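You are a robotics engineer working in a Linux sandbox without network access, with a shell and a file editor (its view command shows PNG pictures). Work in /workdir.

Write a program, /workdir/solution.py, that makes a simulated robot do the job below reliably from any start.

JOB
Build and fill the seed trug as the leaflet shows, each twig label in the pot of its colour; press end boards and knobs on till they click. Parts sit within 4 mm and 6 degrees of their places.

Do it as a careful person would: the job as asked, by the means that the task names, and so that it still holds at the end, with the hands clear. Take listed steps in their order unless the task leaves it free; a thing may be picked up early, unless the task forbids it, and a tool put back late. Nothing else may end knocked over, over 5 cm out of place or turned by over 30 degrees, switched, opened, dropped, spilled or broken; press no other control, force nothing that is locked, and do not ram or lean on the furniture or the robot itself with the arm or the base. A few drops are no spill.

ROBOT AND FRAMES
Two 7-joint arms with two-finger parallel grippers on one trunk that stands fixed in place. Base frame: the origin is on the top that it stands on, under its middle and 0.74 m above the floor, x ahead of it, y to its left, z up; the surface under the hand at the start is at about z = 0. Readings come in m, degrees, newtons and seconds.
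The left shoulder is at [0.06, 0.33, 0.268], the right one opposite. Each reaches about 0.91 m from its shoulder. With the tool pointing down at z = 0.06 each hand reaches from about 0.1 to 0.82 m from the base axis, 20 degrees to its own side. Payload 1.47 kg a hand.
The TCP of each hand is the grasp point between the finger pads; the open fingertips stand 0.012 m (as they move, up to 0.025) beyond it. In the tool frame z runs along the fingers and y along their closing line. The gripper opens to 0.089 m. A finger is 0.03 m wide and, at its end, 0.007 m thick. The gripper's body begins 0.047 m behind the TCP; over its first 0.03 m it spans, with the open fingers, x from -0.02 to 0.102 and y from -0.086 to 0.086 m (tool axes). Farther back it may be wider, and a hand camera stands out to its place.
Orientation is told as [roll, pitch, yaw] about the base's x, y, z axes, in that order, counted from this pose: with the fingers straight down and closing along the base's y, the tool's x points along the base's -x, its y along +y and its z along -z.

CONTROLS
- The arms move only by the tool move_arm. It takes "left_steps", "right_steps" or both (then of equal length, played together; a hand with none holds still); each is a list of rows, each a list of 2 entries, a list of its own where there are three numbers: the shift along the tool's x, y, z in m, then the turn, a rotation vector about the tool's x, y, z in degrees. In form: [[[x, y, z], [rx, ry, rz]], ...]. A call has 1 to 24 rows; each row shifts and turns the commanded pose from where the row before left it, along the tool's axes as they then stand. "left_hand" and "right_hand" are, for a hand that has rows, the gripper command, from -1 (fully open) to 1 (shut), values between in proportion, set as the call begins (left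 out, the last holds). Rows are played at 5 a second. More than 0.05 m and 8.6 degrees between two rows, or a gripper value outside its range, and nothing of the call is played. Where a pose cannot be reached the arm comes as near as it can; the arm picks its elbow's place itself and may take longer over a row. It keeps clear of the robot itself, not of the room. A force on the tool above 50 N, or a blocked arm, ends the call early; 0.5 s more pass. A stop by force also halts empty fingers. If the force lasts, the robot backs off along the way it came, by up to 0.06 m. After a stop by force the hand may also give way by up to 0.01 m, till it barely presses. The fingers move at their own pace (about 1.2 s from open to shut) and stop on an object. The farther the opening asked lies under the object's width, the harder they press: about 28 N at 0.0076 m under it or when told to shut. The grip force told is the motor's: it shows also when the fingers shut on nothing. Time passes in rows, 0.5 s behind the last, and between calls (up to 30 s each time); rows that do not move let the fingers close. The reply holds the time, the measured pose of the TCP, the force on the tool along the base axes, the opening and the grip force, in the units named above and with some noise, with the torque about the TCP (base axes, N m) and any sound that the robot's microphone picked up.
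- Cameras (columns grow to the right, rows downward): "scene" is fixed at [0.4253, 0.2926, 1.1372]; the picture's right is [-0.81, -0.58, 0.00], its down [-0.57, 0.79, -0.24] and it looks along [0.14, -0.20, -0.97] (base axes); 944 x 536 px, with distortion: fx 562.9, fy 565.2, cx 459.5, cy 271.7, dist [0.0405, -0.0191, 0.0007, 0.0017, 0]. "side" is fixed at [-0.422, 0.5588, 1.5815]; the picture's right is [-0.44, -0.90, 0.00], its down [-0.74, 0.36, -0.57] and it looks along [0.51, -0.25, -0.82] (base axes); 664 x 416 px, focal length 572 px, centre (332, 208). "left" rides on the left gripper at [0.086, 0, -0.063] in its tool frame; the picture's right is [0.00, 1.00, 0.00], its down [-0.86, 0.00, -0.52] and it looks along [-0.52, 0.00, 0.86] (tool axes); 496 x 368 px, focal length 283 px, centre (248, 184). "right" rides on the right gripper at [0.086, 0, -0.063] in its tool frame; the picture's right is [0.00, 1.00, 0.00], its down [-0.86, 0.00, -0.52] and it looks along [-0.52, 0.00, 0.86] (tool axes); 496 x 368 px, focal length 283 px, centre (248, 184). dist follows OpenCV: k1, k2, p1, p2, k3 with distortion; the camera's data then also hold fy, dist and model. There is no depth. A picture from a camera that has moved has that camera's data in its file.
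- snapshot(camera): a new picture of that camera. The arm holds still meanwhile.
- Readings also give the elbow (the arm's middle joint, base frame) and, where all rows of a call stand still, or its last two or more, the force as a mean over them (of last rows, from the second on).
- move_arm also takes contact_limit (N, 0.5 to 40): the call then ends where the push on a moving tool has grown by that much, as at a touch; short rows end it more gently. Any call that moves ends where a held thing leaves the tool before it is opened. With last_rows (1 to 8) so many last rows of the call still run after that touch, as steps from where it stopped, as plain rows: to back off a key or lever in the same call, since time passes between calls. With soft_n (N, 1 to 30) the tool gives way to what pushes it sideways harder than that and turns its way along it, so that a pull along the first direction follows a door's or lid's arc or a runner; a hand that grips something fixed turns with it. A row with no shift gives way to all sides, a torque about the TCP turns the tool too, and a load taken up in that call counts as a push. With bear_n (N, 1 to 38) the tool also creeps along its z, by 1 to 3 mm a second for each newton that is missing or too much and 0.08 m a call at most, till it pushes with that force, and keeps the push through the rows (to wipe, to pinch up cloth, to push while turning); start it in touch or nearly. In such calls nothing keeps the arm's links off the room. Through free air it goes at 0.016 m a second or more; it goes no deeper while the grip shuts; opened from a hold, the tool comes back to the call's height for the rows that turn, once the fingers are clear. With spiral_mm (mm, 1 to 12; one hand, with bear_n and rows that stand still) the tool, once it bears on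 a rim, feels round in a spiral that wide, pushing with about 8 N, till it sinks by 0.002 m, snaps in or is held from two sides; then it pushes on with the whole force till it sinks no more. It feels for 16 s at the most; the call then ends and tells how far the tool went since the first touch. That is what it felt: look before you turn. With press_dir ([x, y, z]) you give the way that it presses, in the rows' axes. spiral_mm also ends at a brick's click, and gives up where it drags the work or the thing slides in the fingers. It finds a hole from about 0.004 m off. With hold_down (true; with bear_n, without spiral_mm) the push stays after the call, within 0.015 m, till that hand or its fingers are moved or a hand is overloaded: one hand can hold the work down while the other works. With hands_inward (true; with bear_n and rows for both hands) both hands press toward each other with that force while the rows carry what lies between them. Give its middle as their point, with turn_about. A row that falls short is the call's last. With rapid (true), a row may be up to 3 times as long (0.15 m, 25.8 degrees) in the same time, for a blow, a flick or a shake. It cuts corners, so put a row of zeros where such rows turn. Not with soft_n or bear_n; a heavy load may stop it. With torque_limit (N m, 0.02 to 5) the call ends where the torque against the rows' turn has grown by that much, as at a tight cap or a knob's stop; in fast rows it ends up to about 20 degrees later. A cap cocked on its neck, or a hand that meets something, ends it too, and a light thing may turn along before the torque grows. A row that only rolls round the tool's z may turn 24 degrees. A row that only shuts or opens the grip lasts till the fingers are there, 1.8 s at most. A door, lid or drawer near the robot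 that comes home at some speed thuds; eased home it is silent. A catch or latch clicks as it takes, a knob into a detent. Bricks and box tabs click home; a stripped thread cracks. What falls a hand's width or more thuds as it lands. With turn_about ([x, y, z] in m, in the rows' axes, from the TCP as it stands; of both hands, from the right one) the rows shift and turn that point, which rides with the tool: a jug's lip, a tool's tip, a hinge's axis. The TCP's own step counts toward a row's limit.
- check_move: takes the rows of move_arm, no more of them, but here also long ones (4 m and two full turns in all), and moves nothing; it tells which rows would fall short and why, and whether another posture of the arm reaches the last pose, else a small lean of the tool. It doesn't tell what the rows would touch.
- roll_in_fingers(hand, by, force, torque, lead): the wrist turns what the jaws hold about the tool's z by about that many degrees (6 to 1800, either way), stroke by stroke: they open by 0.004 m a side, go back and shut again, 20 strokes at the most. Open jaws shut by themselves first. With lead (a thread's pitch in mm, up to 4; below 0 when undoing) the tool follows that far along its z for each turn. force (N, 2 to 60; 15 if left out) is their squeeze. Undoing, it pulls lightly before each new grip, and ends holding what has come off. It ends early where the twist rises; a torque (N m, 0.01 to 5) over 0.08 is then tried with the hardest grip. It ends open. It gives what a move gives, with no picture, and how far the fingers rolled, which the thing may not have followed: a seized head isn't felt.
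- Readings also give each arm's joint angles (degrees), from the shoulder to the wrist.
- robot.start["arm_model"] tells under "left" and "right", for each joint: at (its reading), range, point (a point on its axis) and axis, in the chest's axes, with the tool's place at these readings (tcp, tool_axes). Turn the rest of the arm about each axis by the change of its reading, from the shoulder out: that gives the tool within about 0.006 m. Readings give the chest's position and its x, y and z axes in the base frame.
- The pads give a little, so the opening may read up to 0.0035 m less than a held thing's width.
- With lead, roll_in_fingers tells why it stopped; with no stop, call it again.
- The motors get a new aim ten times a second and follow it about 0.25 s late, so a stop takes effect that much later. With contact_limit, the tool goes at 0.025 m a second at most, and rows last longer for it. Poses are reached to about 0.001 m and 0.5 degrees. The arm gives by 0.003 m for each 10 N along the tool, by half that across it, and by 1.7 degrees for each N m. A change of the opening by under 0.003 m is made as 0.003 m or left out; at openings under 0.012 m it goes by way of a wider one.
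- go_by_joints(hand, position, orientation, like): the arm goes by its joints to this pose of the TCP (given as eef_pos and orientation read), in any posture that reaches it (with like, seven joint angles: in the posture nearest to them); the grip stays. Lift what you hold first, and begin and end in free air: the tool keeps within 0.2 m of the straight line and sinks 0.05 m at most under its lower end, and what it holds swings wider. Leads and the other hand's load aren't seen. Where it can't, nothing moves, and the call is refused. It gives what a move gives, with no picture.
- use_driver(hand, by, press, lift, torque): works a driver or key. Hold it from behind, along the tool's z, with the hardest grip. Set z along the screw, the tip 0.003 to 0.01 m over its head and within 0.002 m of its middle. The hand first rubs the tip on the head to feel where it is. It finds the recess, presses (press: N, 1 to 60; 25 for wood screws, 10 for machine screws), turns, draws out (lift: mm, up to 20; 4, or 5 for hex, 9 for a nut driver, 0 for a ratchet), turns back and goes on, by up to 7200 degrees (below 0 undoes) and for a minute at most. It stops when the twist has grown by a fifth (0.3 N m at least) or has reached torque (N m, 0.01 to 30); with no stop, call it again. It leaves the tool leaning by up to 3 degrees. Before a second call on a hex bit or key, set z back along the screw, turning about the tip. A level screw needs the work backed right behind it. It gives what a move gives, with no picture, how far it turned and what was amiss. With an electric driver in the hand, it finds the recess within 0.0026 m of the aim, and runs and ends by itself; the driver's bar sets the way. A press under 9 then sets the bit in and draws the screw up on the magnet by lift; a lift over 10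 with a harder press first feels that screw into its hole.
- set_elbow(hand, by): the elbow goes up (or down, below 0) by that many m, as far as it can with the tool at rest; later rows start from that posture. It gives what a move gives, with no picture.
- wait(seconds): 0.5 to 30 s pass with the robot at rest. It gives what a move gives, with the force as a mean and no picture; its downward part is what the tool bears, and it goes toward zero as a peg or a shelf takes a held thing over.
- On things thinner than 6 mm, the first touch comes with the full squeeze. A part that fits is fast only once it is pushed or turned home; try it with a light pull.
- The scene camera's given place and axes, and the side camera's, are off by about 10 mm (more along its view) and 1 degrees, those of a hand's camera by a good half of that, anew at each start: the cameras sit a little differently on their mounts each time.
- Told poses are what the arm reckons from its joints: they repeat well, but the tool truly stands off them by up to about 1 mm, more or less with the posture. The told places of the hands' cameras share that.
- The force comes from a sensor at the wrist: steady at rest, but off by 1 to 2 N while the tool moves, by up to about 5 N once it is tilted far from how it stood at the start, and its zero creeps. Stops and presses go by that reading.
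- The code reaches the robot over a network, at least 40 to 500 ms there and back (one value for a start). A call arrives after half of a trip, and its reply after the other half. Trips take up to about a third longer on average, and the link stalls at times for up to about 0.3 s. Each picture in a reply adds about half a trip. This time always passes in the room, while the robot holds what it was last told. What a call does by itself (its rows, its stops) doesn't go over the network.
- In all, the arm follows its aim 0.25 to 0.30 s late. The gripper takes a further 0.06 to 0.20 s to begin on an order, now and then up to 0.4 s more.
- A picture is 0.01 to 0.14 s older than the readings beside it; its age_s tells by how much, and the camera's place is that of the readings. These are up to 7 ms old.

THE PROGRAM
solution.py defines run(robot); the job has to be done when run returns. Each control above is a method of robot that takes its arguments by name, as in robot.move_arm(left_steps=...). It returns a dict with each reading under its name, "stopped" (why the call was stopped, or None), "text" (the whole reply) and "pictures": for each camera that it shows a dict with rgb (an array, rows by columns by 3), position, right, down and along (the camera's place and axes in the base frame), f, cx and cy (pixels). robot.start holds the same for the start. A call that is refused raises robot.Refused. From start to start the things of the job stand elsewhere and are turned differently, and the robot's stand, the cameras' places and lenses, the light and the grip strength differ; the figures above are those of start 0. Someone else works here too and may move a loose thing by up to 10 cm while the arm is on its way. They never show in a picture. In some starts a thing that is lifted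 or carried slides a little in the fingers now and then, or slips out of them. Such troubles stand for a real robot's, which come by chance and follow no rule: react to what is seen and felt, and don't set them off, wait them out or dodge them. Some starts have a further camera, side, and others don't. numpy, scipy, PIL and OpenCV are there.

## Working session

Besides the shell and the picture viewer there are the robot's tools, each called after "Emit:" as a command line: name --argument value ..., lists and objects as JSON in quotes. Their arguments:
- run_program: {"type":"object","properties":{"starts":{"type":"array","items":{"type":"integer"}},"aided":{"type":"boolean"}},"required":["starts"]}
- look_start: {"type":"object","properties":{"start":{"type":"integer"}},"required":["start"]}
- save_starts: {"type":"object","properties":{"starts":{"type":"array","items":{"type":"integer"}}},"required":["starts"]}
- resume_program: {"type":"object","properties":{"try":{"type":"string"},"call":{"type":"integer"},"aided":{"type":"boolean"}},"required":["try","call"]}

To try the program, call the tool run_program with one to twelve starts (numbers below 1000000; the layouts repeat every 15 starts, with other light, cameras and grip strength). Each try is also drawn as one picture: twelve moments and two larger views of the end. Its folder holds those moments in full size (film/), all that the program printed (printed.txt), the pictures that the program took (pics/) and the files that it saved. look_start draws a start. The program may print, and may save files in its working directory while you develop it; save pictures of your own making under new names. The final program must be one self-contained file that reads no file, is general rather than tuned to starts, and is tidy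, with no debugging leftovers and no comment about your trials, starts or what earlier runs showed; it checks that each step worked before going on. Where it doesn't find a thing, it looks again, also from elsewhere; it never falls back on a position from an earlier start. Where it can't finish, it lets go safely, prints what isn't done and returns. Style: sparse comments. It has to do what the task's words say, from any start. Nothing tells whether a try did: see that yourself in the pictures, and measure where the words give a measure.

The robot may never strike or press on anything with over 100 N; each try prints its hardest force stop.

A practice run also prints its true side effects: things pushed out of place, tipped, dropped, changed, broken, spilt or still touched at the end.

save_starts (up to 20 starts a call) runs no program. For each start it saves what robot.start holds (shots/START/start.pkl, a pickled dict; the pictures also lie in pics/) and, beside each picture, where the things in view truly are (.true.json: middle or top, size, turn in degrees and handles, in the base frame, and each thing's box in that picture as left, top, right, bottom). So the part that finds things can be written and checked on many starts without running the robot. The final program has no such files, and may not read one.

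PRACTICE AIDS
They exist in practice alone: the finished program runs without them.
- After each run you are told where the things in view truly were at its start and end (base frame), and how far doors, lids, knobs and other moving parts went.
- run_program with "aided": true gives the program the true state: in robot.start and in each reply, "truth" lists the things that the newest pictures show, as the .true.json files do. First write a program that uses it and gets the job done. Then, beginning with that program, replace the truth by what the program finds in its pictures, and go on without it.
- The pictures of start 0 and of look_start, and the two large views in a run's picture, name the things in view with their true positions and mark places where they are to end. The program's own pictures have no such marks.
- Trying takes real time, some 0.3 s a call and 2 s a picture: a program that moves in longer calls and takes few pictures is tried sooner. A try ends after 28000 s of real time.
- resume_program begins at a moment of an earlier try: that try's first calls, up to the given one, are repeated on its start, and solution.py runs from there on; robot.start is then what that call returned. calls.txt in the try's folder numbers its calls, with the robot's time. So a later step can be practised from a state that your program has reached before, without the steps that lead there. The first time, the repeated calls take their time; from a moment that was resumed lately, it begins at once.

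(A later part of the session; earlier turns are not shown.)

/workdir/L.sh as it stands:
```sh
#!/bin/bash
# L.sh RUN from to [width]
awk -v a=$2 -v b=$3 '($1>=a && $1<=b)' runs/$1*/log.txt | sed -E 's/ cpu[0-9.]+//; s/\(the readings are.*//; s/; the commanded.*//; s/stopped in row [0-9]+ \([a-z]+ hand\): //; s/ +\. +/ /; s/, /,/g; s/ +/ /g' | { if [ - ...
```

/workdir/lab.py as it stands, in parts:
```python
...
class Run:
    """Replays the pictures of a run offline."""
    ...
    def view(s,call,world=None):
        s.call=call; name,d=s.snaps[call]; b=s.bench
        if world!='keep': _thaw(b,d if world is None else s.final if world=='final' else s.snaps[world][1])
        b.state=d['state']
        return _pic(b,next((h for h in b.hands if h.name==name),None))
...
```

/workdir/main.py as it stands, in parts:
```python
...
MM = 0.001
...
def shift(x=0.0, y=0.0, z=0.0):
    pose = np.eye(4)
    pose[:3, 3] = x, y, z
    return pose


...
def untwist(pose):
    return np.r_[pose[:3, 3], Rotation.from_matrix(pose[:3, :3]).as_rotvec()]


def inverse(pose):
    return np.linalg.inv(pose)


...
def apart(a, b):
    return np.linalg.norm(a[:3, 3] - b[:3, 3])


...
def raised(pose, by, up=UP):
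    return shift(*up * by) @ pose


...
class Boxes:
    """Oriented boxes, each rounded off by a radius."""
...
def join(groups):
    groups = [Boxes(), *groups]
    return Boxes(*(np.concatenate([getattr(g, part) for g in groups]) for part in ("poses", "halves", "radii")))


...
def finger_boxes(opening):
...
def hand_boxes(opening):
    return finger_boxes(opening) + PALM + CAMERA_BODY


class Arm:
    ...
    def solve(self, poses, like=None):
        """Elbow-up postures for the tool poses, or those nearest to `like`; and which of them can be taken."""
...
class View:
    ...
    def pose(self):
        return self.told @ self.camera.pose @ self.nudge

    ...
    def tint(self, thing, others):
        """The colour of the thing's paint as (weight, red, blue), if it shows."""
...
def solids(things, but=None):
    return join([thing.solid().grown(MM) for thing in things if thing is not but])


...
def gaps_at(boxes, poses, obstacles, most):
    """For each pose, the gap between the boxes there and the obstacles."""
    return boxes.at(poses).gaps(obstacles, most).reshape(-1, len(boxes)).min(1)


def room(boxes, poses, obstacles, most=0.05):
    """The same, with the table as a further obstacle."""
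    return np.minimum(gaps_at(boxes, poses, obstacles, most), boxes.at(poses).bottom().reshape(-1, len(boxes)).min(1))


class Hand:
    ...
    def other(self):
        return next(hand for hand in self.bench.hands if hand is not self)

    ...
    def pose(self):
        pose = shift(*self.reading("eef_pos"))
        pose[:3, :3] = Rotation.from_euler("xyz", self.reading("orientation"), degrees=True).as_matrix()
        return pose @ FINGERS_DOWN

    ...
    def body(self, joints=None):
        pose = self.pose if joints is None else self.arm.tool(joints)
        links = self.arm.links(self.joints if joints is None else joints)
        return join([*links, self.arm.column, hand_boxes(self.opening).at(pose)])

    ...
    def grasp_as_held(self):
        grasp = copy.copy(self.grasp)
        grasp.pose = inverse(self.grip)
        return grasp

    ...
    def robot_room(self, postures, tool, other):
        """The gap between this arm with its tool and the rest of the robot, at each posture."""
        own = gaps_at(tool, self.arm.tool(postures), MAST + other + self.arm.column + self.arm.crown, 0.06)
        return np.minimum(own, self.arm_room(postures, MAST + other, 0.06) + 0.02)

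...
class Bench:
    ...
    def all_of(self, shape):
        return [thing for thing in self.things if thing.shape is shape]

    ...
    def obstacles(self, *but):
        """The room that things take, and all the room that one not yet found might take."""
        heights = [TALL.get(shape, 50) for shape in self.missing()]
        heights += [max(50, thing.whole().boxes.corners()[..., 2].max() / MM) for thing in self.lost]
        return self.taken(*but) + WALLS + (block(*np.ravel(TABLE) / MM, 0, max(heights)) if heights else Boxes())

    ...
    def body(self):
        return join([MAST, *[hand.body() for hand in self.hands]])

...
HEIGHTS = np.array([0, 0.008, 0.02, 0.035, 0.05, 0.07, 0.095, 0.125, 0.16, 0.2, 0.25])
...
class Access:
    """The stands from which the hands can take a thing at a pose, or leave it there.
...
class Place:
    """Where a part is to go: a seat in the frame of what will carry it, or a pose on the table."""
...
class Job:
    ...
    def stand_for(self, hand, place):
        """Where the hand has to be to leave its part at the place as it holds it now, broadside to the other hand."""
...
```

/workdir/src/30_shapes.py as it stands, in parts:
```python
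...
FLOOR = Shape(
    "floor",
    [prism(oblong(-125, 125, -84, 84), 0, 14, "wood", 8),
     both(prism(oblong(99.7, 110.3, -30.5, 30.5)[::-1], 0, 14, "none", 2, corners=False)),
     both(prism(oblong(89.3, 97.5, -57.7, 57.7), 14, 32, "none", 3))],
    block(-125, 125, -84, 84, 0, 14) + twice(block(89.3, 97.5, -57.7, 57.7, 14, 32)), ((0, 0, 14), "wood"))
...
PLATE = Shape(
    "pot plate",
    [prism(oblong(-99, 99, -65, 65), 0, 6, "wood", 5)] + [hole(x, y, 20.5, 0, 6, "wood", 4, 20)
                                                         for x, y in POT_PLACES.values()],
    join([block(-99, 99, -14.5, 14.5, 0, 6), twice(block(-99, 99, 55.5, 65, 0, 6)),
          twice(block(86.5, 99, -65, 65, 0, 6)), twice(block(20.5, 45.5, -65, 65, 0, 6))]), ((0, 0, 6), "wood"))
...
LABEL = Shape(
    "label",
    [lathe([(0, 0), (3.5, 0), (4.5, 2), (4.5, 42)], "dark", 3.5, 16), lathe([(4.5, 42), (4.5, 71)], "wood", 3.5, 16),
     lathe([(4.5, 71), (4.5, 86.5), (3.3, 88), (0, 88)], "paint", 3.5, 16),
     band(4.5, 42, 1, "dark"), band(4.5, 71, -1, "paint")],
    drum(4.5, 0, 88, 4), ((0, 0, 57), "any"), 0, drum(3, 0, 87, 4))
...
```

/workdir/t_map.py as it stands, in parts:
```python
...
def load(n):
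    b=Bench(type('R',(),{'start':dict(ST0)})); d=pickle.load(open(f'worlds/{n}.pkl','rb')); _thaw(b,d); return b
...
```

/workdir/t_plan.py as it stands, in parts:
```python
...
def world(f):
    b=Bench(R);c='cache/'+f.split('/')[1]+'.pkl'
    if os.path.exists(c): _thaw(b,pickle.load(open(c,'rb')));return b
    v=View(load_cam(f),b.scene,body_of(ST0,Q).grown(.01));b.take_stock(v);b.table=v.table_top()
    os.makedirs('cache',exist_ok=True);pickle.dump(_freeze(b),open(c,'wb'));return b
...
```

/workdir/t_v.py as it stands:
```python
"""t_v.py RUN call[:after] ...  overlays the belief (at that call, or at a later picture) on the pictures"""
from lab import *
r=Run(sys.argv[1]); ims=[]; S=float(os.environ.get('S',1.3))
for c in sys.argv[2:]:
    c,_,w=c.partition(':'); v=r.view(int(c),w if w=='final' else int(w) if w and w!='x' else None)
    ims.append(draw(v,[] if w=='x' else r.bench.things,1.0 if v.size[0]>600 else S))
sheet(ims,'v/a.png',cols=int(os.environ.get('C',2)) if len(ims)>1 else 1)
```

```bash
cd /workdir && C=2 S=1.5 python3 t_v.py 046_start141 169:173 170:173; cat > t_x4.py <<'E'
from lab import *
r=Run('046_start141'); v=r.view(173); b=r.bench; h=b.hands[1]
j=_Job.__new__(_Job) if '_Job' in globals() else Job.__new__(Job); j.bench=b
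f=b.all_of(FLOOR)[0]; place=Place(PLATE,f,shift(z=0.032))
print(h.held, h.grasp, untwist(inverse(h.grip))*[1e3,1e3,1e3,57,57,57])
g=h.grasp_as_held()
for op in (g.loose,g.loose+0.006,g.loose+0.012,g.wide):
    print(op,gaps_at(hand_boxes(op),np.array([raised(g.pose,z) for z in (0,.002,.004,.008,.02)]),PLATE.solid,0.005)*1e3, gaps_at(hand_boxes(op),np.array([raised(h.grasp.pose,z) for z in (0,.002,.004,.008,.02)]),PLATE.solid,0.005)*1e3)
print(j.stand_for(h,place))
E
python3 t_x4.py; grep -n "^PLATE = " -A8 src/30_shapes.py
```

```text
pot plate <lab.Grasp object at 0x7f9c0f1dd520> [ 8.62390496e+00 -1.56071090e-01  1.81820614e+01  1.63749773e-01
 -1.57033274e+02  3.20886875e-01]
0.038 [0.26065569 1.0147647  1.7688737  3.27709171 4.27179773] [1.91328899 2.43092708 2.94856517 3.98384135 5.        ]
0.044 [0.25694142 1.01105043 1.76515943 3.27337744 5.        ] [1.91328899 2.43092708 2.94856517 3.98384135 5.        ]
0.05 [0.25322715 1.00733615 1.76144516 3.26966317 5.        ] [1.91328899 2.43092708 2.94856517 3.98384135 5.        ]
0.063 [0.24517956 0.99928857 1.75339757 3.26161558 5.        ] [1.91328899 2.43092708 2.94856517 3.98384135 5.        ]
None
144:PLATE = Shape(
145-    "pot plate",
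146-    [prism(oblong(-99, 99, -65, 65), 0, 6, "wood", 5)] + [hole(x, y, 20.5, 0, 6, "wood", 4, 20)
147-                                                         for x, y in POT_PLACES.values()],
148-    join([block(-99, 99, -14.5, 14.5, 0, 6), twice(block(-99, 99, 55.5, 65, 0, 6)),
149-          twice(block(86.5, 99, -65, 65, 0, 6)), twice(block(20.5, 45.5, -65, 65, 0, 6))]), ((0, 0, 6), "wood"))
150-
151-HANDLE = Shape(
152-    "handle", [prism(oblong(-122, 122, -11, 11), 0, 12, "wood", 7), both(hole(105, 0, 4.6, 0, 12, "none", 2, 12))],
```

View /workdir/v/a.png

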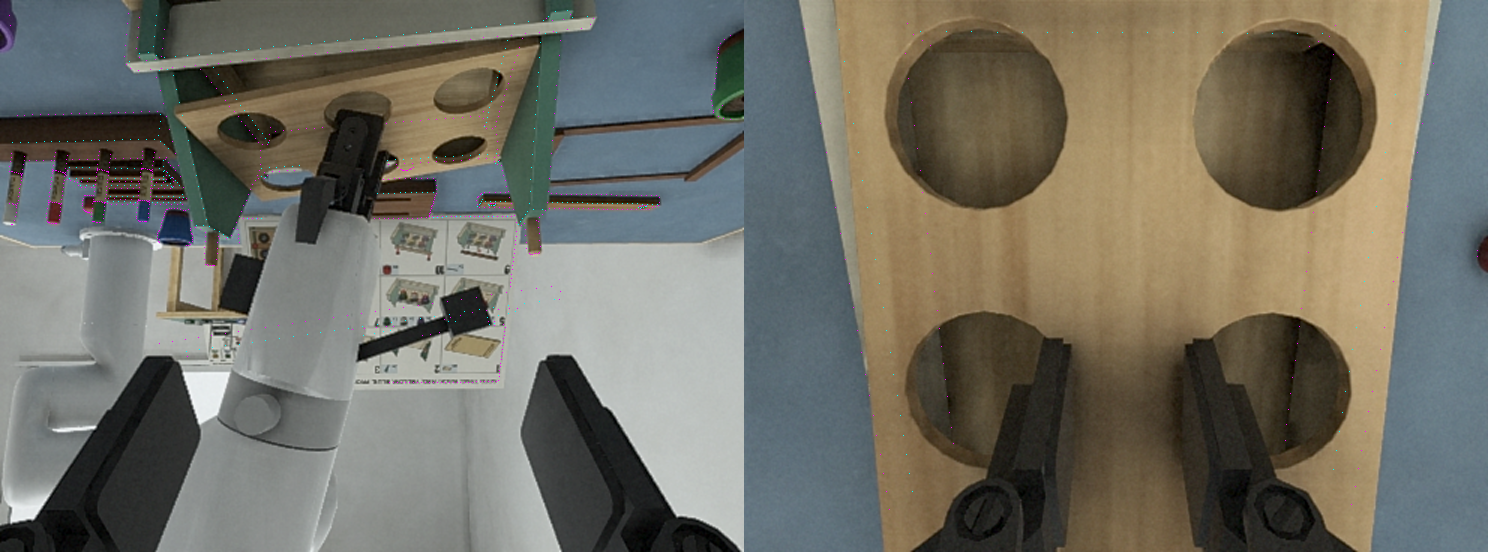

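```bash
cd /workdir && cat >> t_x4.py <<'E'
A=Access(h.held,place.pose,b.obstacles(h.held),False,0.003,0.002)
entry,opening=g.pose,g.loose
opened=hand_boxes(opening); fingers=opened+finger_boxes(g.width); other=h.other.body(h.other.parked)
P=A.poses
print(abs(P[:,2]@g.pose[:,1]), room(fingers,P@entry,Boxes()), gaps_at(fingers,P@entry,A.obstacles,0.002))
post,fine=h.arm.solve(P@entry); print(post.round(),fine,h.robot_room(post,opened,other))
for k in range(2):
    col=np.array([raised(P[k]@entry,z) for z in HEIGHTS])
    print((gaps_at(opened,col,A.own,MM)*1e3).round(2), (gaps_at(fingers,col,A.obstacles,.015)*1e3).round(1))
E
python3 t_x4.py | tail -8
```

```text
0.05 [0.25322715 1.00733615 1.76144516 3.26966317 5.        ] [1.91328899 2.43092708 2.94856517 3.98384135 5.        ]
0.063 [0.24517956 0.99928857 1.75339757 3.26161558 5.        ] [1.91328899 2.43092708 2.94856517 3.98384135 5.        ]
None
[0.00486434 0.00222132] [0.0213833  0.02141296] [-0.00422418 -0.00422418]
[[  58.   34.   -9.  108.  -24.   24.   65.]
 [  40.   64.    2.   46.   10.   88. -148.]] [ True  True] [0.06 0.06]
[0.26 1.   1.   1.   1.   1.   1.   1.   1.   1.   1.  ] [-4.2 -4.2  0.2  5.8 11.5 15.  15.  15.  15.  15.  15. ]
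[0.26 1.   1.   1.   1.   1.   1.   1.   1.   1.   1.  ] [-4.2 -4.2  0.2  5.9 11.6 15.  15.  15.  15.  15.  15. ]
```

```bash
cd /workdir && sed -n 62,82p dev/00_log.py | cut -c1-250; grep -n "^PAINTS" -A3 src/30_shapes.py; grep -n "name_colours" runs/046_start137/log.txt | cut -c1-900; cat > t_x5.py <<'E'
from lab import *
r=Run(sys.argv[1]); W=pickle.load(open(r.dir+'/world.pkl','rb'))
last=int(sys.argv[2])
for c in [c for c in r.calls if c<=last]:
    v=r.view(c,world=[k for k in r.calls if k>last][0]); b=r.bench; out=[]
    for t in b.all_of(LABEL):
        for w,x,y in v.tint(t,solids(b.things,t)): out.append('%s d%.2f (%.2f %.2f)'%(t.colour[:2],apart(v.pose,t.pose),x,y))
    if out: print(c,r.snaps[c][0],' '.join(out))
E
python3 t_x5.py 046_start137 70
```

```text
def _freeze(bench):
    return dict(things=[(t.shape.name,t.pose,t.colour,bench.things.index(t.carrier) if t.carrier in bench.things else -1,t.tints) for t in bench.things],
        cams={h.name:(h.camera.pose,h.camera.table) for h in bench.hands}|{'scene':(bench.scene.pose,bench.scene.table)},
        held={h.name:(bench.things.index(h.held),h.grip,h.held_width) for h in bench.hands if h.held},grasps={h.name:dict(vars(h.grasp)) for h in bench.hands if h.held},berth=bench.berth,
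        state={k:v for k,v in bench.state.items() if k not in('pictures','truth','text')})
def _thaw(bench,d):
    shapes={s.name:s for s in (FLOOR,END,SLAT,PLATE,HANDLE,POT,LABEL,KNOB,END_RACK,SLAT_RACK,HOLDER,LEAFLET,PLATE_FRAME)}
    bench.things=[Thing(shapes[n],p) for n,p,*_ in d['things']]
    for t,(n,p,c,k,ti) in zip(bench.things,d['things']):
        t.colour,t.tints=c,list(ti)
        if k>=0: t.rest_on(bench.things[k])
    for h in bench.hands:
        h.camera.pose,h.camera.table=d['cams'][h.name]
        h.held=None
        if h.name in d['held']: k,h.grip,h.held_width=d['held'][h.name]; h.held=bench.things[k]
        if h.name in d.get('grasps',{}): g=d['grasps'][h.name]; h.grasp=next((x for x in GRASPS[h.held.shape]+FALLEN_GRASPS[h.held.shape] if np.allclose(x.entry,g['entry']) and x.wide==g['wide']),GRASPS[h.held.shape][0])
    bench.scene.pose,bench.scene.table=d['cams']['scene']; bench.berth=d['berth']
_SNAPS={}
_pic=Bench.picture
def _picture(self,hand=None):
    v=_pic(self,hand); v.call=Spy.calls; v.name=hand.name if hand else 'scene'
3:PAINTS = {"red": (1.3, -0.3), "yellow": (0.38, -1.4), "blue": (-0.35, 0.37),
4-          "purple": (0.62, 0.65), "white": (0.21, -0.22), "green": (-0.55, -0.75)}
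5-SURFACES = ("none", "any", "paint", "wood", "pale", "sage", "dark", "ruddy", "soil", "print", *PAINTS)
6-EDGE = np.dtype([("point", float, 3), ("along", float, 3), ("out", float, 3), ("faces", float, (2, 3)),
7 scene pu d1.56 (0.51 -0.43) gr d1.57 (0.51 -0.42) re d1.58 (0.53 -0.41) bl d1.60 (0.52 -0.41) wh d1.62 (0.48 -0.39) ye d1.63 (0.01 0.01)
12 left pu d0.32 (-0.41 0.45)
14 left pu d0.33 (-0.45 0.45)
16 left pu d0.28 (-0.38 0.40)
20 right pu d0.32 (-0.42 0.45)
24 right pu d0.27 (-0.33 0.38) gr d0.26 (-0.47 -0.71)
26 right pu d0.27 (-0.36 0.40) gr d0.27 (-0.48 -0.72) re d0.29 (1.25 -0.27) bl d0.30 (0.21 -0.18)
34 right pu d0.56 (-0.46 0.44) gr d0.57 (-0.55 -0.75) re d0.59 (1.33 -0.25) bl d0.61 (0.21 -0.19)
36 right pu d0.31 (-0.46 0.45) gr d0.30 (-0.57 -0.80) re d0.31 (1.42 -0.31) bl d0.31 (0.22 -0.19) wh d0.32 (0.72 0.77) ye d0.34 (0.40 -1.67)
40 right pu d0.31 (-0.42 0.41) gr d0.31 (-0.51 -0.75) re d0.31 (1.27 -0.27) bl d0.32 (0.21 -0.17) wh d0.33 (0.65 0.66) ye d0.34 (0.38 -1.57)
```

```bash
cd /workdir && python3 - <<'E'
import pickle,numpy as np
W=pickle.load(open('runs/046_start137/world.pkl','rb'))
for n,p,c,k,ti in W['things']:
    if n=='label': print(c,(p[:3,3]*1e3).round(),[tuple(np.round(t,2).tolist()) for t in ti])
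E
./L.sh 046_start137 5 72 140 | grep -v "go_b\|move" | grep -v "missing" | tr '\n' ';' | cut -c1-1500
```

```text
purple [316.  26.   5.] [(11129.87, 0.31, -0.43), (340.17, -0.46, 0.44), (5523.62, -0.45, 0.45), (6852.03, -0.41, 0.41)]
green [277.  33.   5.] [(15152.68, 0.33, -0.44), (306.72, -0.55, -0.75), (2969.28, -0.57, -0.8), (7511.16, -0.51, -0.75)]
red [237.  41.   5.] [(18154.31, 0.35, -0.45), (272.02, 1.33, -0.25), (5781.91, 1.41, -0.31), (7368.74, 1.27, -0.27)]
blue [198.  49.   5.] [(18394.99, -0.36, 0.4), (120.74, 0.21, -0.19), (5117.4, 0.22, -0.2), (6489.44, 0.21, -0.18)]
white [159.  57.   5.] [(15712.92, -0.49, -0.73), (4183.9, 0.72, 0.77), (5227.55, 0.68, 0.7)]
yellow [120.  64.   5.] [(11724.68, 1.25, -0.27), (3230.44, 0.39, -1.65), (3954.8, 0.39, -1.72)]
 7 PIC scene; 9 PIC right; 9 make_sure_of leaflet (471.2 -314.8 0.0 y-179.2 l0.0); 12 PIC left; 14 PIC left; 16 PIC left; 18 PIC right; 20 PIC right; 20 explore 13; 24 PIC right; 24 calibrate True [6.5 1.1 4.5 | -0.1 -0.4 -0.1] [0.8 -2.5 9.9 | 1.1 0.1 0.5] [0.0 0.0 0.0 | 0.0 0.0 0.0] nudges [0.5 0.1 -0.3 | -0.0 0.0 0; 24 adjust [6.9 1.0 4.8 | -0.1 -0.5 -0.1] [0.6 -2.4 10.3 | 1.1 0.2 0.4] [0.0 0.0 0.0 | 0.0 0.0 0.0] sup 0.63 0.65 0.74 0.59 0.63 0.75; 24 right_way_round (486.8 25.2 -0.3 y-178.3 l0.1) grain 0.055; 24 find_again label holder False (335.1 20.7 -0.1 y166.2 l0.0); 24 find_again label holder False (335.1 20.7 -0.1 y166.2 l0.0); 24 find_again label holder False (335.1 20.7 -0.1 y166.2 l0.0); 24 find_again label holder False (335.1 20.7 -0.1 y166.2 l0.0); 24 find_again label holder False (335.1 20.7 -0.1 y166.2 l0.0); 24 find_again label holder False (335.1 20.7 -0.1 y166.2 l0.0); 26 PIC right; 28 PIC left; 30 PIC left; 32 PIC left; 34 PIC right; 34 find_again label holder True (218.3 46.4 0.0 y168.9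 l0.0); 36 PIC right; 38 PIC right; 38 find_again pot True (305.1 -143.9 0.0 y1.5 l0.0); 40 PIC right; 42 PIC right; 44 PIC right; 44 find_again leaflet False (470.0 -309.1 0.2 y-179.8 l0.0); 44 adjust [6.3 1.3 4.9 | -0.0 -0.4 -0.2] [0.7 -2.4 10.7 | 1.2 0.2 0.4] [0.0 0.0 0.0 | 0.0 0.0 0.0] sup 0.88 0.92 0.90 0.91 0.89 0.91 0.92 0; 44 plan_for end board left tilt 0 cost 1.0 (506.2 -108.9 18.0 y178.2 l0.0) ; 48 PIC left; 50 PIC left; 54 PIC left; 54 HELD end board slide [0.4 
```

```bash
cd /workdir && ls && wc -l src/*.py
```

```text
L.sh
__pycache__
brief.sh
build.sh
cache
dev
e.py
e2.py
ed.py
fitlib.py
lab.py
layouts.py
m_col.py
m_end.py
m_end2.py
m_fix.py
m_floor.py
m_link.py
m_link2.py
m_link3.py
m_link4.py
m_rest.py
main.py
mkresume.py
pics
runs
shots
sims.sh
solution.py
src
src_old1
src_old2
src_old3
src_old4
src_old5
src_old6
src_old7
src_old8
start0
t_b.py
t_b2.py
t_c.py
t_cal.py
t_chk.py
t_col.py
t_dbg.py
t_drag.py
t_e.py
t_ends.py
t_ends2.py
t_far.py
t_find.py
t_fl.py
t_fl2.py
t_gr.py
t_gr2.py
t_gr3.py
t_h.py
t_h9.py
t_hx.py
t_k.py
t_k2.py
t_k3.py
t_k4.py
t_kn.py
t_l.py
t_l2.py
t_l3.py
t_leaf.py
t_len.py
t_len2.py
t_len3.py
t_lf.py
t_lf2.py
t_lf3.py
t_lf4.py
t_map.py
t_miss.py
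t_miss2.py
t_moved.py
t_n.py
t_near.py
t_o.py
t_o2.py
t_perch.py
t_perch2.py
t_plan.py
t_pop.py
t_pr.py
t_r.py
t_rand.py
t_refind.py
t_rt.py
t_s.py
t_shape.py
t_sim.py
t_slide.py
t_sup.py
t_surf.py
t_u.py
t_u2.py
t_u3.py
t_v.py
t_w.py
t_x.py
t_x2.py
t_x3.py
t_x4.py
t_x5.py
t_y.py
t_z.py
t_zoom.py
tools.py
tr.py
v
worlds
x_base.py
   196 src/10_geometry.py
   128 src/20_arm.py
   265 src/30_shapes.py
   434 src/40_sight.py
   419 src/50_hand.py
   414 src/60_bench.py
   180 src/70_grips.py
   544 src/80_job.py
  2580 total
```

```bash
cd /workdir && cat src/60_bench.py
```

```text
# ---------------------------------------------------------------- knowing where things are

NEEDED = {FLOOR: 1, LEAFLET: 1, PLATE: 1, END_RACK: 1, SLAT_RACK: 1, HANDLE: 1, HOLDER: 1, POT: 6, KNOB: 2}
TALL = {LEAFLET: 265, END_RACK: 155, HOLDER: 95}


def nearest_turn(pose, shape, like):
    """Of the poses at which the shape looks the same, the one turned least from `like`."""
    rest = pose[:3, :3].T @ like[:3, :3]
    yaw = np.degrees(np.arctan2(rest[1, 0] - rest[0, 1], rest[0, 0] + rest[1, 1]))
    return pose @ turn("z", shape.repeat * round(yaw / shape.repeat) if shape.repeat else yaw)


def camera_poses(target, distances, heights):
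    """Tool poses from all round that have the target a little above the middle of the hand camera's picture."""
    return np.array([flat(*target, bearing) @ turn("y", 270 - height) @ turn("z", roll)
                     @ shift(z=-distance) @ turn("x", -9) @ inverse(LENS)
                     for bearing in range(0, 360, 15) for height in heights for roll in (90, -90)
                     for distance in distances])


class Bench:
    """The table with all that is on it, the cameras and the hands."""

    def __init__(self, robot):
        self.robot, self.state = robot, robot.start
        self.hands = [Hand(self, name) for name in HANDS]
        self.scene = Camera()
        self.things, self.lost = [], []
        self.berth, self.clicks = 0.045, 0

    def all_of(self, shape):
        return [thing for thing in self.things if thing.shape is shape]

    def taken(self, *but):
        return join([thing.boxes() for thing in self.things if thing not in but])

    def obstacles(self, *but):
        """The room that things take, and all the room that one not yet found might take."""
        heights = [TALL.get(shape, 50) for shape in self.missing()]
        heights += [max(50, thing.whole().boxes.corners()[..., 2].max() / MM) for thing in self.lost]
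        return self.taken(*but) + WALLS + (block(*np.ravel(TABLE) / MM, 0, max(heights)) if heights else Boxes())

    def clutter(self, *but):
        """The obstacles and the robot's fixed parts."""
        return join([self.obstacles(*but), MAST, *[hand.arm.column for hand in self.hands]])

    def body(self):
        return join([MAST, *[hand.body() for hand in self.hands]])

    def picture(self, hand=None):
        name = hand.name if hand else "scene"
        picture = self.robot.snapshot(camera=name)["pictures"][name]
        if not hand:
            return View(picture, self.scene, self.body().grown(0.01))
        return View(picture, hand.camera, join([MAST, hand.arm.column, hand.other.body(),
                                                finger_boxes(hand.opening).at(hand.pose)]).grown(1.2 * MM))

    def viewpoints(self, hand, points, distances, heights, merit, but, others, screen):
        """Postures from which the hand's camera sees the points, as (merit, hand, joints), the best first.

        The arm keeps clear of the boxes in `others`; those in `screen` stand in its light.
        """
        poses = camera_poses((points.min(0) + points.max(0)) / 2, distances, heights)
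        poses = np.concatenate([poses, [hand.pose]])
        joints, fine = hand.arm.solve(poses)
        tool, obstacles = hand_boxes(FULL_OPENING) + finger_boxes(0.02), self.obstacles()
        fine &= joints[:, 3] > 45
        fine[fine] = room(tool, poses[fine], obstacles) >= self.berth
        poses, joints = poses[fine], joints[fine]
        if not len(poses):
            return []
        elbow_room = hand.robot_room(joints, tool, others)
        fine = (hand.arm_room(joints, obstacles) >= self.berth) & (elbow_room > 0.035)
        lenses = poses @ LENS
        seen = (points - lenses[:, None, :3, 3]) @ lenses[:, :3, :3]
        across, down = seen[..., 0] / seen[..., 2], seen[..., 1] / seen[..., 2]
        framed = (seen[..., 2] > 0.05) & (abs(across) < 0.8) & (down > -0.58) & (down < 0.55)
        framed &= (down < 0.12) | (abs(across) < 0.33)
        worth = framed * (0.2 / np.maximum(seen[..., 2], 0.15)) ** 0.5
        way = abs(joints - hand.joints).max(1)
        bonus = merit(lenses) * (1 - way / 1200) * np.where(way < 25, 1.1, 1.0) * (0.7 + 5 * elbow_room)
        bonus /= 1 + hand.dislike(joints) + ramp(joints[:, 5], 20, 5)
        hiding = solids([thing for thing in self.things if thing not in but]) + screen + MAST
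        likely = [k for k in np.argsort(-worth.mean(1) * bonus) if fine[k]][:150]
        scores = {k: (worth[k] * ~hiding.hide(lenses[k, :3, 3], points)).mean() * bonus[k] for k in likely}
        chosen = []
        for k in sorted(scores, key=lambda k: -scores[k]):
            if scores[k] > 0.02 and all(abs(joints[k] - joints[other]).max() > 35 for other in chosen):
                chosen.append(k)
        return [(scores[k], hand, joints[k]) for k in chosen[:5]]

    def go_to_look(self, viewpoints):
        """Brings a hand to the best of the viewpoints that it can get to; returns that hand, or None."""
        viewpoints = sorted(viewpoints, key=lambda viewpoint: -viewpoint[0])
        for k, (_, hand, joints) in enumerate(viewpoints + viewpoints[:2]):
            with contextlib.suppress(Barred):
                hand.prepare_fingers(FULL_OPENING)
                hand.travel(joints, thorough=k >= len(viewpoints))
                return hand
        return None

    def look_at(self, points, distances=(0.24, 0.32, 0.42), heights=(45, 60, 75), merit=lambda lenses: 1.0,
                hands=None, but=()):
        """A picture of the points by the free hand that sees them best."""
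        others = {hand: hand.other.body_to_stay() for hand in hands or self.hands if not hand.held}
        hand = self.go_to_look([viewpoint for hand, other in others.items() for viewpoint
                                in self.viewpoints(hand, points, distances, heights, merit, but, other, other)])
        if not hand:
            raise Barred("no place to look from")
        return self.picture(hand)

    def sweep(self, order):
        """Pictures of one patch of the table after another, from above and then from lower down."""
        patch = grid((-0.12, 0.13), (-0.12, 0.13), 0.04, [0.02])
        for heights in ((65, 80, 90), (40, 55)):
            for points in sorted((centre + patch for centre in grid((0.15, 0.9), (-0.25, 0.26), 0.24)), key=order):
                with contextlib.suppress(Barred):
                    yield self.look_at(points, (0.3, 0.38, 0.48), heights)

    def place_by_sight(self, thing, views, slack=RESTING):
        """Fits a thing and its load to the views: True if they bear it out, False if not, None if it hardly shows."""
        before = thing.pose
        if support(views, thing.with_load(), self.things)[1] < 12:
            return None
        thing.move(by_its_ends(views, thing, self.things))
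        fit(views, {thing: slack}, self.things, (6, 4, 2.5, 1.5))
        share, count = support(views, thing.with_load(), self.things)
        if share > 0.5 * thing.clarity() and count > 8:
            return True
        thing.move(before)
        return False

    def seems_perched(self, thing, views):
        """Whether the views bear out a cocked or perched pose much better than the one believed."""
        believed, share = thing.pose, support(views, [thing], self.things)[0]
        if share > 0.75:
            return False
        thing.move(perched_pose(views, thing.whole(), believed))
        fit(views, {thing: PERCHED}, self.things, (6, 4, 2.5, 1.5))
        gain = support(views, [thing], self.things)[0] - share
        off = apply(thing.pose - believed, thing.shape.heart)
        thing.move(believed)
        return gain > 0.2 and np.linalg.norm(off) > 0.0045

    def find_again(self, thing, views, near=True):
        """Searches the views for a thing that no longer stands where it did."""
        before = thing.pose
        covered = self.taken(*thing.with_load())
        rest = turn("z", -yaw_of(before)) @ shift(*-before[:2, 3]) @ before
        for view in views:
            pose, score = view.find(thing.whole(), rest, covered, before[:3, 3] if near else None)
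            if score > 0.5 * thing.clarity():
                thing.move(nearest_turn(pose, thing.shape, before))
                if self.place_by_sight(thing, views):
                    return True
                thing.move(before)
        return False

    def notice(self, views):
        """Brings what is believed up to date with the views; returns the things that they bear out."""
        seen = []
        for thing in self.things:
            if not thing.carrier and all(hand.held is not thing for hand in self.hands):
                before, distance = thing.pose, min(apart(view.pose, thing.pose) for view in views)
                there = self.place_by_sight(thing, views, NUDGED)
                if there or (there is False and self.find_again(thing, views)):
                    seen += thing.with_load()
                    if distance > thing.seen_from + 0.05 and apart(before, thing.pose) < 0.005:
                        thing.move(before)
                    else:
                        thing.seen_from = distance
                elif there is False and thing.shape is FLOOR and thing.load:
                    self.lose(thing)
        for thing in seen:
            if thing.shape in PAINTED:
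                thing.tints += [tint for view in views for tint in view.tint(thing, solids(self.things, thing))]
        return seen

    def take_stock(self, view, shapes=NEEDED):
        """Adds the things that are still missing and show in the view."""
        for shape in shapes:
            while shape in self.missing():
                rest = shift(z=PLATE_STAND if shape is PLATE else 0)
                thing = Thing(shape, rest)
                for part, place in STOCK.get(shape, []):
                    Thing(part, place, thing)
                pose, score = view.find(thing.whole(), rest, self.taken().grown(2 * MM))
                if score < (0.72 if shape.radius < 0.05 or shape is HANDLE else 0.5):
                    break
                thing.move(pose)
                self.things += thing.with_load()

    def missing(self):
        return [shape for shape, count in NEEDED.items() if len(self.all_of(shape)) < count]

    def forget(self, thing):
        self.things = [other for other in self.things if other not in thing.with_load()]

    def lose(self, thing):
        thing.rest_on(None)
        self.forget(thing)
        if thing not in self.lost:
            self.lost.append(thing)

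    def free_seats(self, shape):
        return [(rack, seat) for rack in self.things for part, seat in STOCK.get(rack.shape, [])
                if part is shape and all(apart(rack.pose @ seat, thing.pose) > 0.015 for thing in rack.load)]

    def spot(self, thing, views, around, seats):
        """Fits a lost thing to the views in every way in which it may lie; returns the best (share, pose, carrier)."""
        shape, covered, things = thing.whole(), self.taken(), self.things + thing.with_load()
        guesses = [(carrier.pose @ seat, NUDGED, carrier) for carrier, seat in self.free_seats(thing.shape) + seats]
        guesses += [(view.find(shape, rest, covered, around)[0], RESTING, None)
                    for rest in RESTS.get(thing.shape, [np.eye(4)]) for view in views[-2:]]
        if thing.shape in RESTS:
            guesses += [(pose, SETTLED, None) for pose in tumbled_poses(views, shape, around, self.things)]
            guesses += [(perched_pose(views, shape, carrier.pose @ seat), PERCHED, carrier) for carrier, seat in seats]
        found = [(0.0, thing.pose, None)]
        for pose, slack, carrier in guesses:
            if pose is not None:
                thing.move(pose)
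                fit(views, {thing: slack}, things, (8, 6, 4, 2.5, 1.5))
                share, count = support(views, thing.with_load(), things)
                others = [other for other in self.things if other.shape is not HOLDER and other is not carrier]
                share -= solids(others).contain(apply(thing.pose, shape.skin()[0])).mean()
                share -= 0.08 * (slack is SETTLED) + 0.15 * (slack is PERCHED) + 0.3 * is_rim(shape, thing.pose[:3, 3])
                found.append((share * count / (count + 10), thing.pose, carrier))
        return max(found, key=lambda one: one[0])

    def search_round(self, thing, around, seats):
        """Looks for a lost thing round a spot, from one side after another; True once it is borne out from close by."""
        def novelty(lenses):
            sights = [unit(lenses[:, :3, 3] - around) @ unit(view.eye - around) for view in views]
            return 0.2 + ramp(np.max(sights, 0), 0.97, 0.6) if views else 1.0

        views, patch = [], around + grid((-0.1, 0.11), (-0.1, 0.11), 0.04, [0.02])
        for heights in ((75, 90), (45, 60), (45, 60), (30, 45)):
            with contextlib.suppress(Barred):
                views.append(self.look_at(patch, (0.26, 0.32, 0.4), heights, novelty))
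                self.notice(views[-1:])
                share, pose, _ = self.spot(thing, views, around, seats) if len(views) > 1 else (0, None, None)
                if share > 0.4:
                    thing.move(pose)
                    views.append(self.look_at(outline_points(thing), (0.2, 0.26, 0.34), (35, 50, 65), novelty))
                    share, pose, carrier = self.spot(thing, views, around, seats)
                if share > 0.56 * thing.clarity():
                    ways_up = [pose, pose @ shift(z=0.02) @ turn("y", 180)] if thing.shape is KNOB else [pose]
                    thing.move(max(ways_up, key=lambda up: sum(view.hollowness(up, self.taken()) for view in views)))
                    thing.rest_on(carrier)
                    return True
        return False

    def locate(self, thing, seats):
        """Searches for a lost thing, first round where it was last and then all over the table."""
        before = thing.pose
        last = apply(before, thing.shape.heart) * [1, 1, 0]

        def spots():
            yield last
            for view in self.sweep(lambda points: np.linalg.norm(points.mean(0) - last)):
                self.notice([view])
                found = [view.find(thing.whole(), rest, self.taken()) for rest in RESTS.get(thing.shape, [np.eye(4)])]
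                pose, score = max(found, key=lambda one: one[1])
                if score > 0.55 * thing.clarity():
                    yield apply(pose, thing.shape.heart) * [1, 1, 0]

        if not any(self.search_round(thing, around, seats) for around in spots()):
            thing.move(before)
            raise Stuck(f"the {thing} was not found")
        if thing.shape in (PLATE, HANDLE) and lean_of(thing.pose) > 120:
            thing.move(thing.pose @ shift(z=thing.shape.edges["point"][:, 2].max()) @ turn("x", 180))
        thing.move(nearest_turn(thing.pose, thing.shape, before))
        self.lost.remove(thing)
        self.things += thing.with_load()

    def make_sure_of(self, shape):
        """Finds a large thing anew with a hand's camera, first where it is believed to be; returns the view."""
        guesses = self.all_of(shape)
        for guess in guesses:
            self.forget(guess)

        def looks():
            for guess in guesses:
                front = guess.pose[:3, :3] @ (LEAFLET_FACE[:3, 2] if shape is LEAFLET else UP)
                with contextlib.suppress(Barred):
                    yield self.look_at(outline_points(guess), (0.38, 0.46, 0.54), (45, 60, 75),
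                                       lambda lenses: ramp(-lenses[:, :3, 2] @ front, 0.4, 0.9))
            yield from self.sweep(lambda points: abs(points[:, 0].mean() - 0.5))

        for view in looks():
            self.take_stock(view, [shape])
            if self.all_of(shape):
                return view
        raise Trouble(f"the {shape.name} was not found")

    def register(self, view, anchor):
        """Nudges a view whose camera is not yet set right till the anchor shows where it is believed to be."""
        def spread(some, scale):
            return some @ twist(CHANCE.normal(size=(len(some), 6)) * MOUNTING * scale / 2)

        sharp = anchor.whole()
        sharp.edges["depth"][::2] /= 3
        turned = np.array([anchor.pose @ turn("z", yaw) for yaw in range(-6, 7, 3)])
        shifts = grid((-0.06, 0.06), (-0.06, 0.06), 0.007, np.linspace(-0.04, 0.04, 9))
        seen = Thing(anchor.shape, best_pose({view: view.free_of(view.body)}, sharp, turned, shifts, spread)[0])
        fit([view], {seen: 2 * MOUNTING}, [seen], (8, 6, 4, 3, 2))
        view.nudge = view.nudge @ inverse(view.pose) @ anchor.pose @ inverse(seen.pose) @ view.pose
        return support([view], [anchor], [anchor])[0] > 0.6

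    def calibrate(self, overview):
        """Sets the cameras right on their mounts by looking at the floor from several sides."""
        floor = self.all_of(FLOOR)[0]
        views, points = [], outline_points(floor)
        for hand in self.hands:
            own = []

            def novelty(lenses):
                likeness = [np.einsum("nij,ij->n", lenses[:, :3, :3], view.told[:3, :3]) for view in own]
                return 3.2 - np.max(likeness, 0).clip(0.3) if own else 1.0

            for _ in range(3):
                own.append(self.look_at(points, (0.27, 0.34, 0.42), (50, 65, 80), novelty, [hand], [floor]))
            views += own
        views = [view for view in [*views, overview] if self.register(view, floor)]
        cameras = [hand.camera for hand in self.hands]
        fit(views, {floor: RESTING * 2}, [floor], (2, 6, 4, 3, 2, 1.5), cameras + [self.scene])
        good = [view for view in views if support([view], [floor], [floor])[0] > 0.6
                and abs(untwist(view.nudge) / POSTURE).max() < 5]
        return views if all(sum(view.camera is camera for view in good) == 3 for camera in cameras) else None

    def adjust(self, views):
        """Refines the cameras' mounts and all places together."""
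        fit(views, {thing: RESTING for thing in self.things if not thing.carrier}, self.things, (6, 6, 4, 3, 2, 1.5),
            [hand.camera for hand in self.hands] + [self.scene])

    def right_way_round(self, floor, views):
        """The floor's pose with its back toward +y: by its grain, or else toward the leaflet or away from the robot."""
        grain = np.concatenate([[0.0], *[view.grain(floor.pose, solids(self.things, floor)) for view in views]]).mean()
        facing = floor.pose[:3, 1] @ (self.all_of(LEAFLET)[0].pose[:3, 1] + [1, 0, 0])
        return floor.pose @ turn("z", 0 if grain + 0.015 * np.sign(facing) > 0 else 180)

    def survey(self):
        """Finds every part, first in the scene camera's picture and then with the hands' cameras."""
        for hand in self.hands:
            hand.park()
        self.things, self.berth = [], 0.045
        overview = self.picture()
        self.take_stock(overview)
        reading = self.make_sure_of(LEAFLET)
        for attempt in range(3):
            if attempt or not self.all_of(FLOOR):
                self.make_sure_of(FLOOR)
            views = self.calibrate(overview)
            if views:
                break
            for hand in self.hands:
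                hand.park()
            overview = self.picture()
        else:
            raise Trouble("the cameras could not be set right on the floor")
        self.things = self.all_of(FLOOR) + self.all_of(LEAFLET)
        for view in reversed(views):
            self.take_stock(view)
        self.adjust(views)
        self.berth = 0.02
        facing = self.right_way_round(self.all_of(FLOOR)[0], views)
        views.insert(0, reading)
        seen = [thing for view in views if view is not overview for thing in self.notice([view])]

        def well_seen(points):
            hiding = solids(self.things)
            return np.any([view.frames(points, 15) & ~(hiding + view.body).hide(view.eye, points) for view in views], 0)

        sweep = (view for _ in range(2) for view in self.sweep(lambda points: well_seen(points).mean()))
        for _ in range(80):
            unseen = [thing for thing in self.things
                      if thing not in seen or (thing.shape in PAINTED and not thing.tints)]
            if any(thing.shape is LEAFLET for thing in unseen):
                view = self.make_sure_of(LEAFLET)
                seen += self.all_of(LEAFLET)
            elif unseen:
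                thing = unseen[0].carrier or unseen[0]
                view = self.look_at(outline_points(*thing.with_load()), but=thing.with_load())
                seen += self.notice([view])
                if thing not in seen:
                    self.forget(thing)
            elif self.missing():
                view = next(sweep, None)
                if not view:
                    break
                seen += self.notice([view])
            else:
                self.adjust(views)
                for floor in self.all_of(FLOOR):
                    floor.move(nearest_turn(floor.pose, FLOOR, facing))
                return self.name_colours()
            self.take_stock(view)
            views.append(view)
        raise Trouble("not found: " + ", ".join(shape.name for shape in self.missing()))

    def name_colours(self):
        for shape in PAINTED:
            things = self.all_of(shape)
            tints = [np.average([t[1:] for t in thing.tints], 0, [t[0] for t in thing.tints]) for thing in things]
            misses = np.linalg.norm(np.array(tints)[:, None] - list(PAINTS.values()), axis=2)
            for k, paint in zip(*linear_sum_assignment(misses ** 2)):
                things[k].colour = list(PAINTS)[paint]


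def outline_points(*things):
    return np.concatenate([apply(thing.pose, thing.shape.edges["point"][:90 // len(things)]) for thing in things])
```

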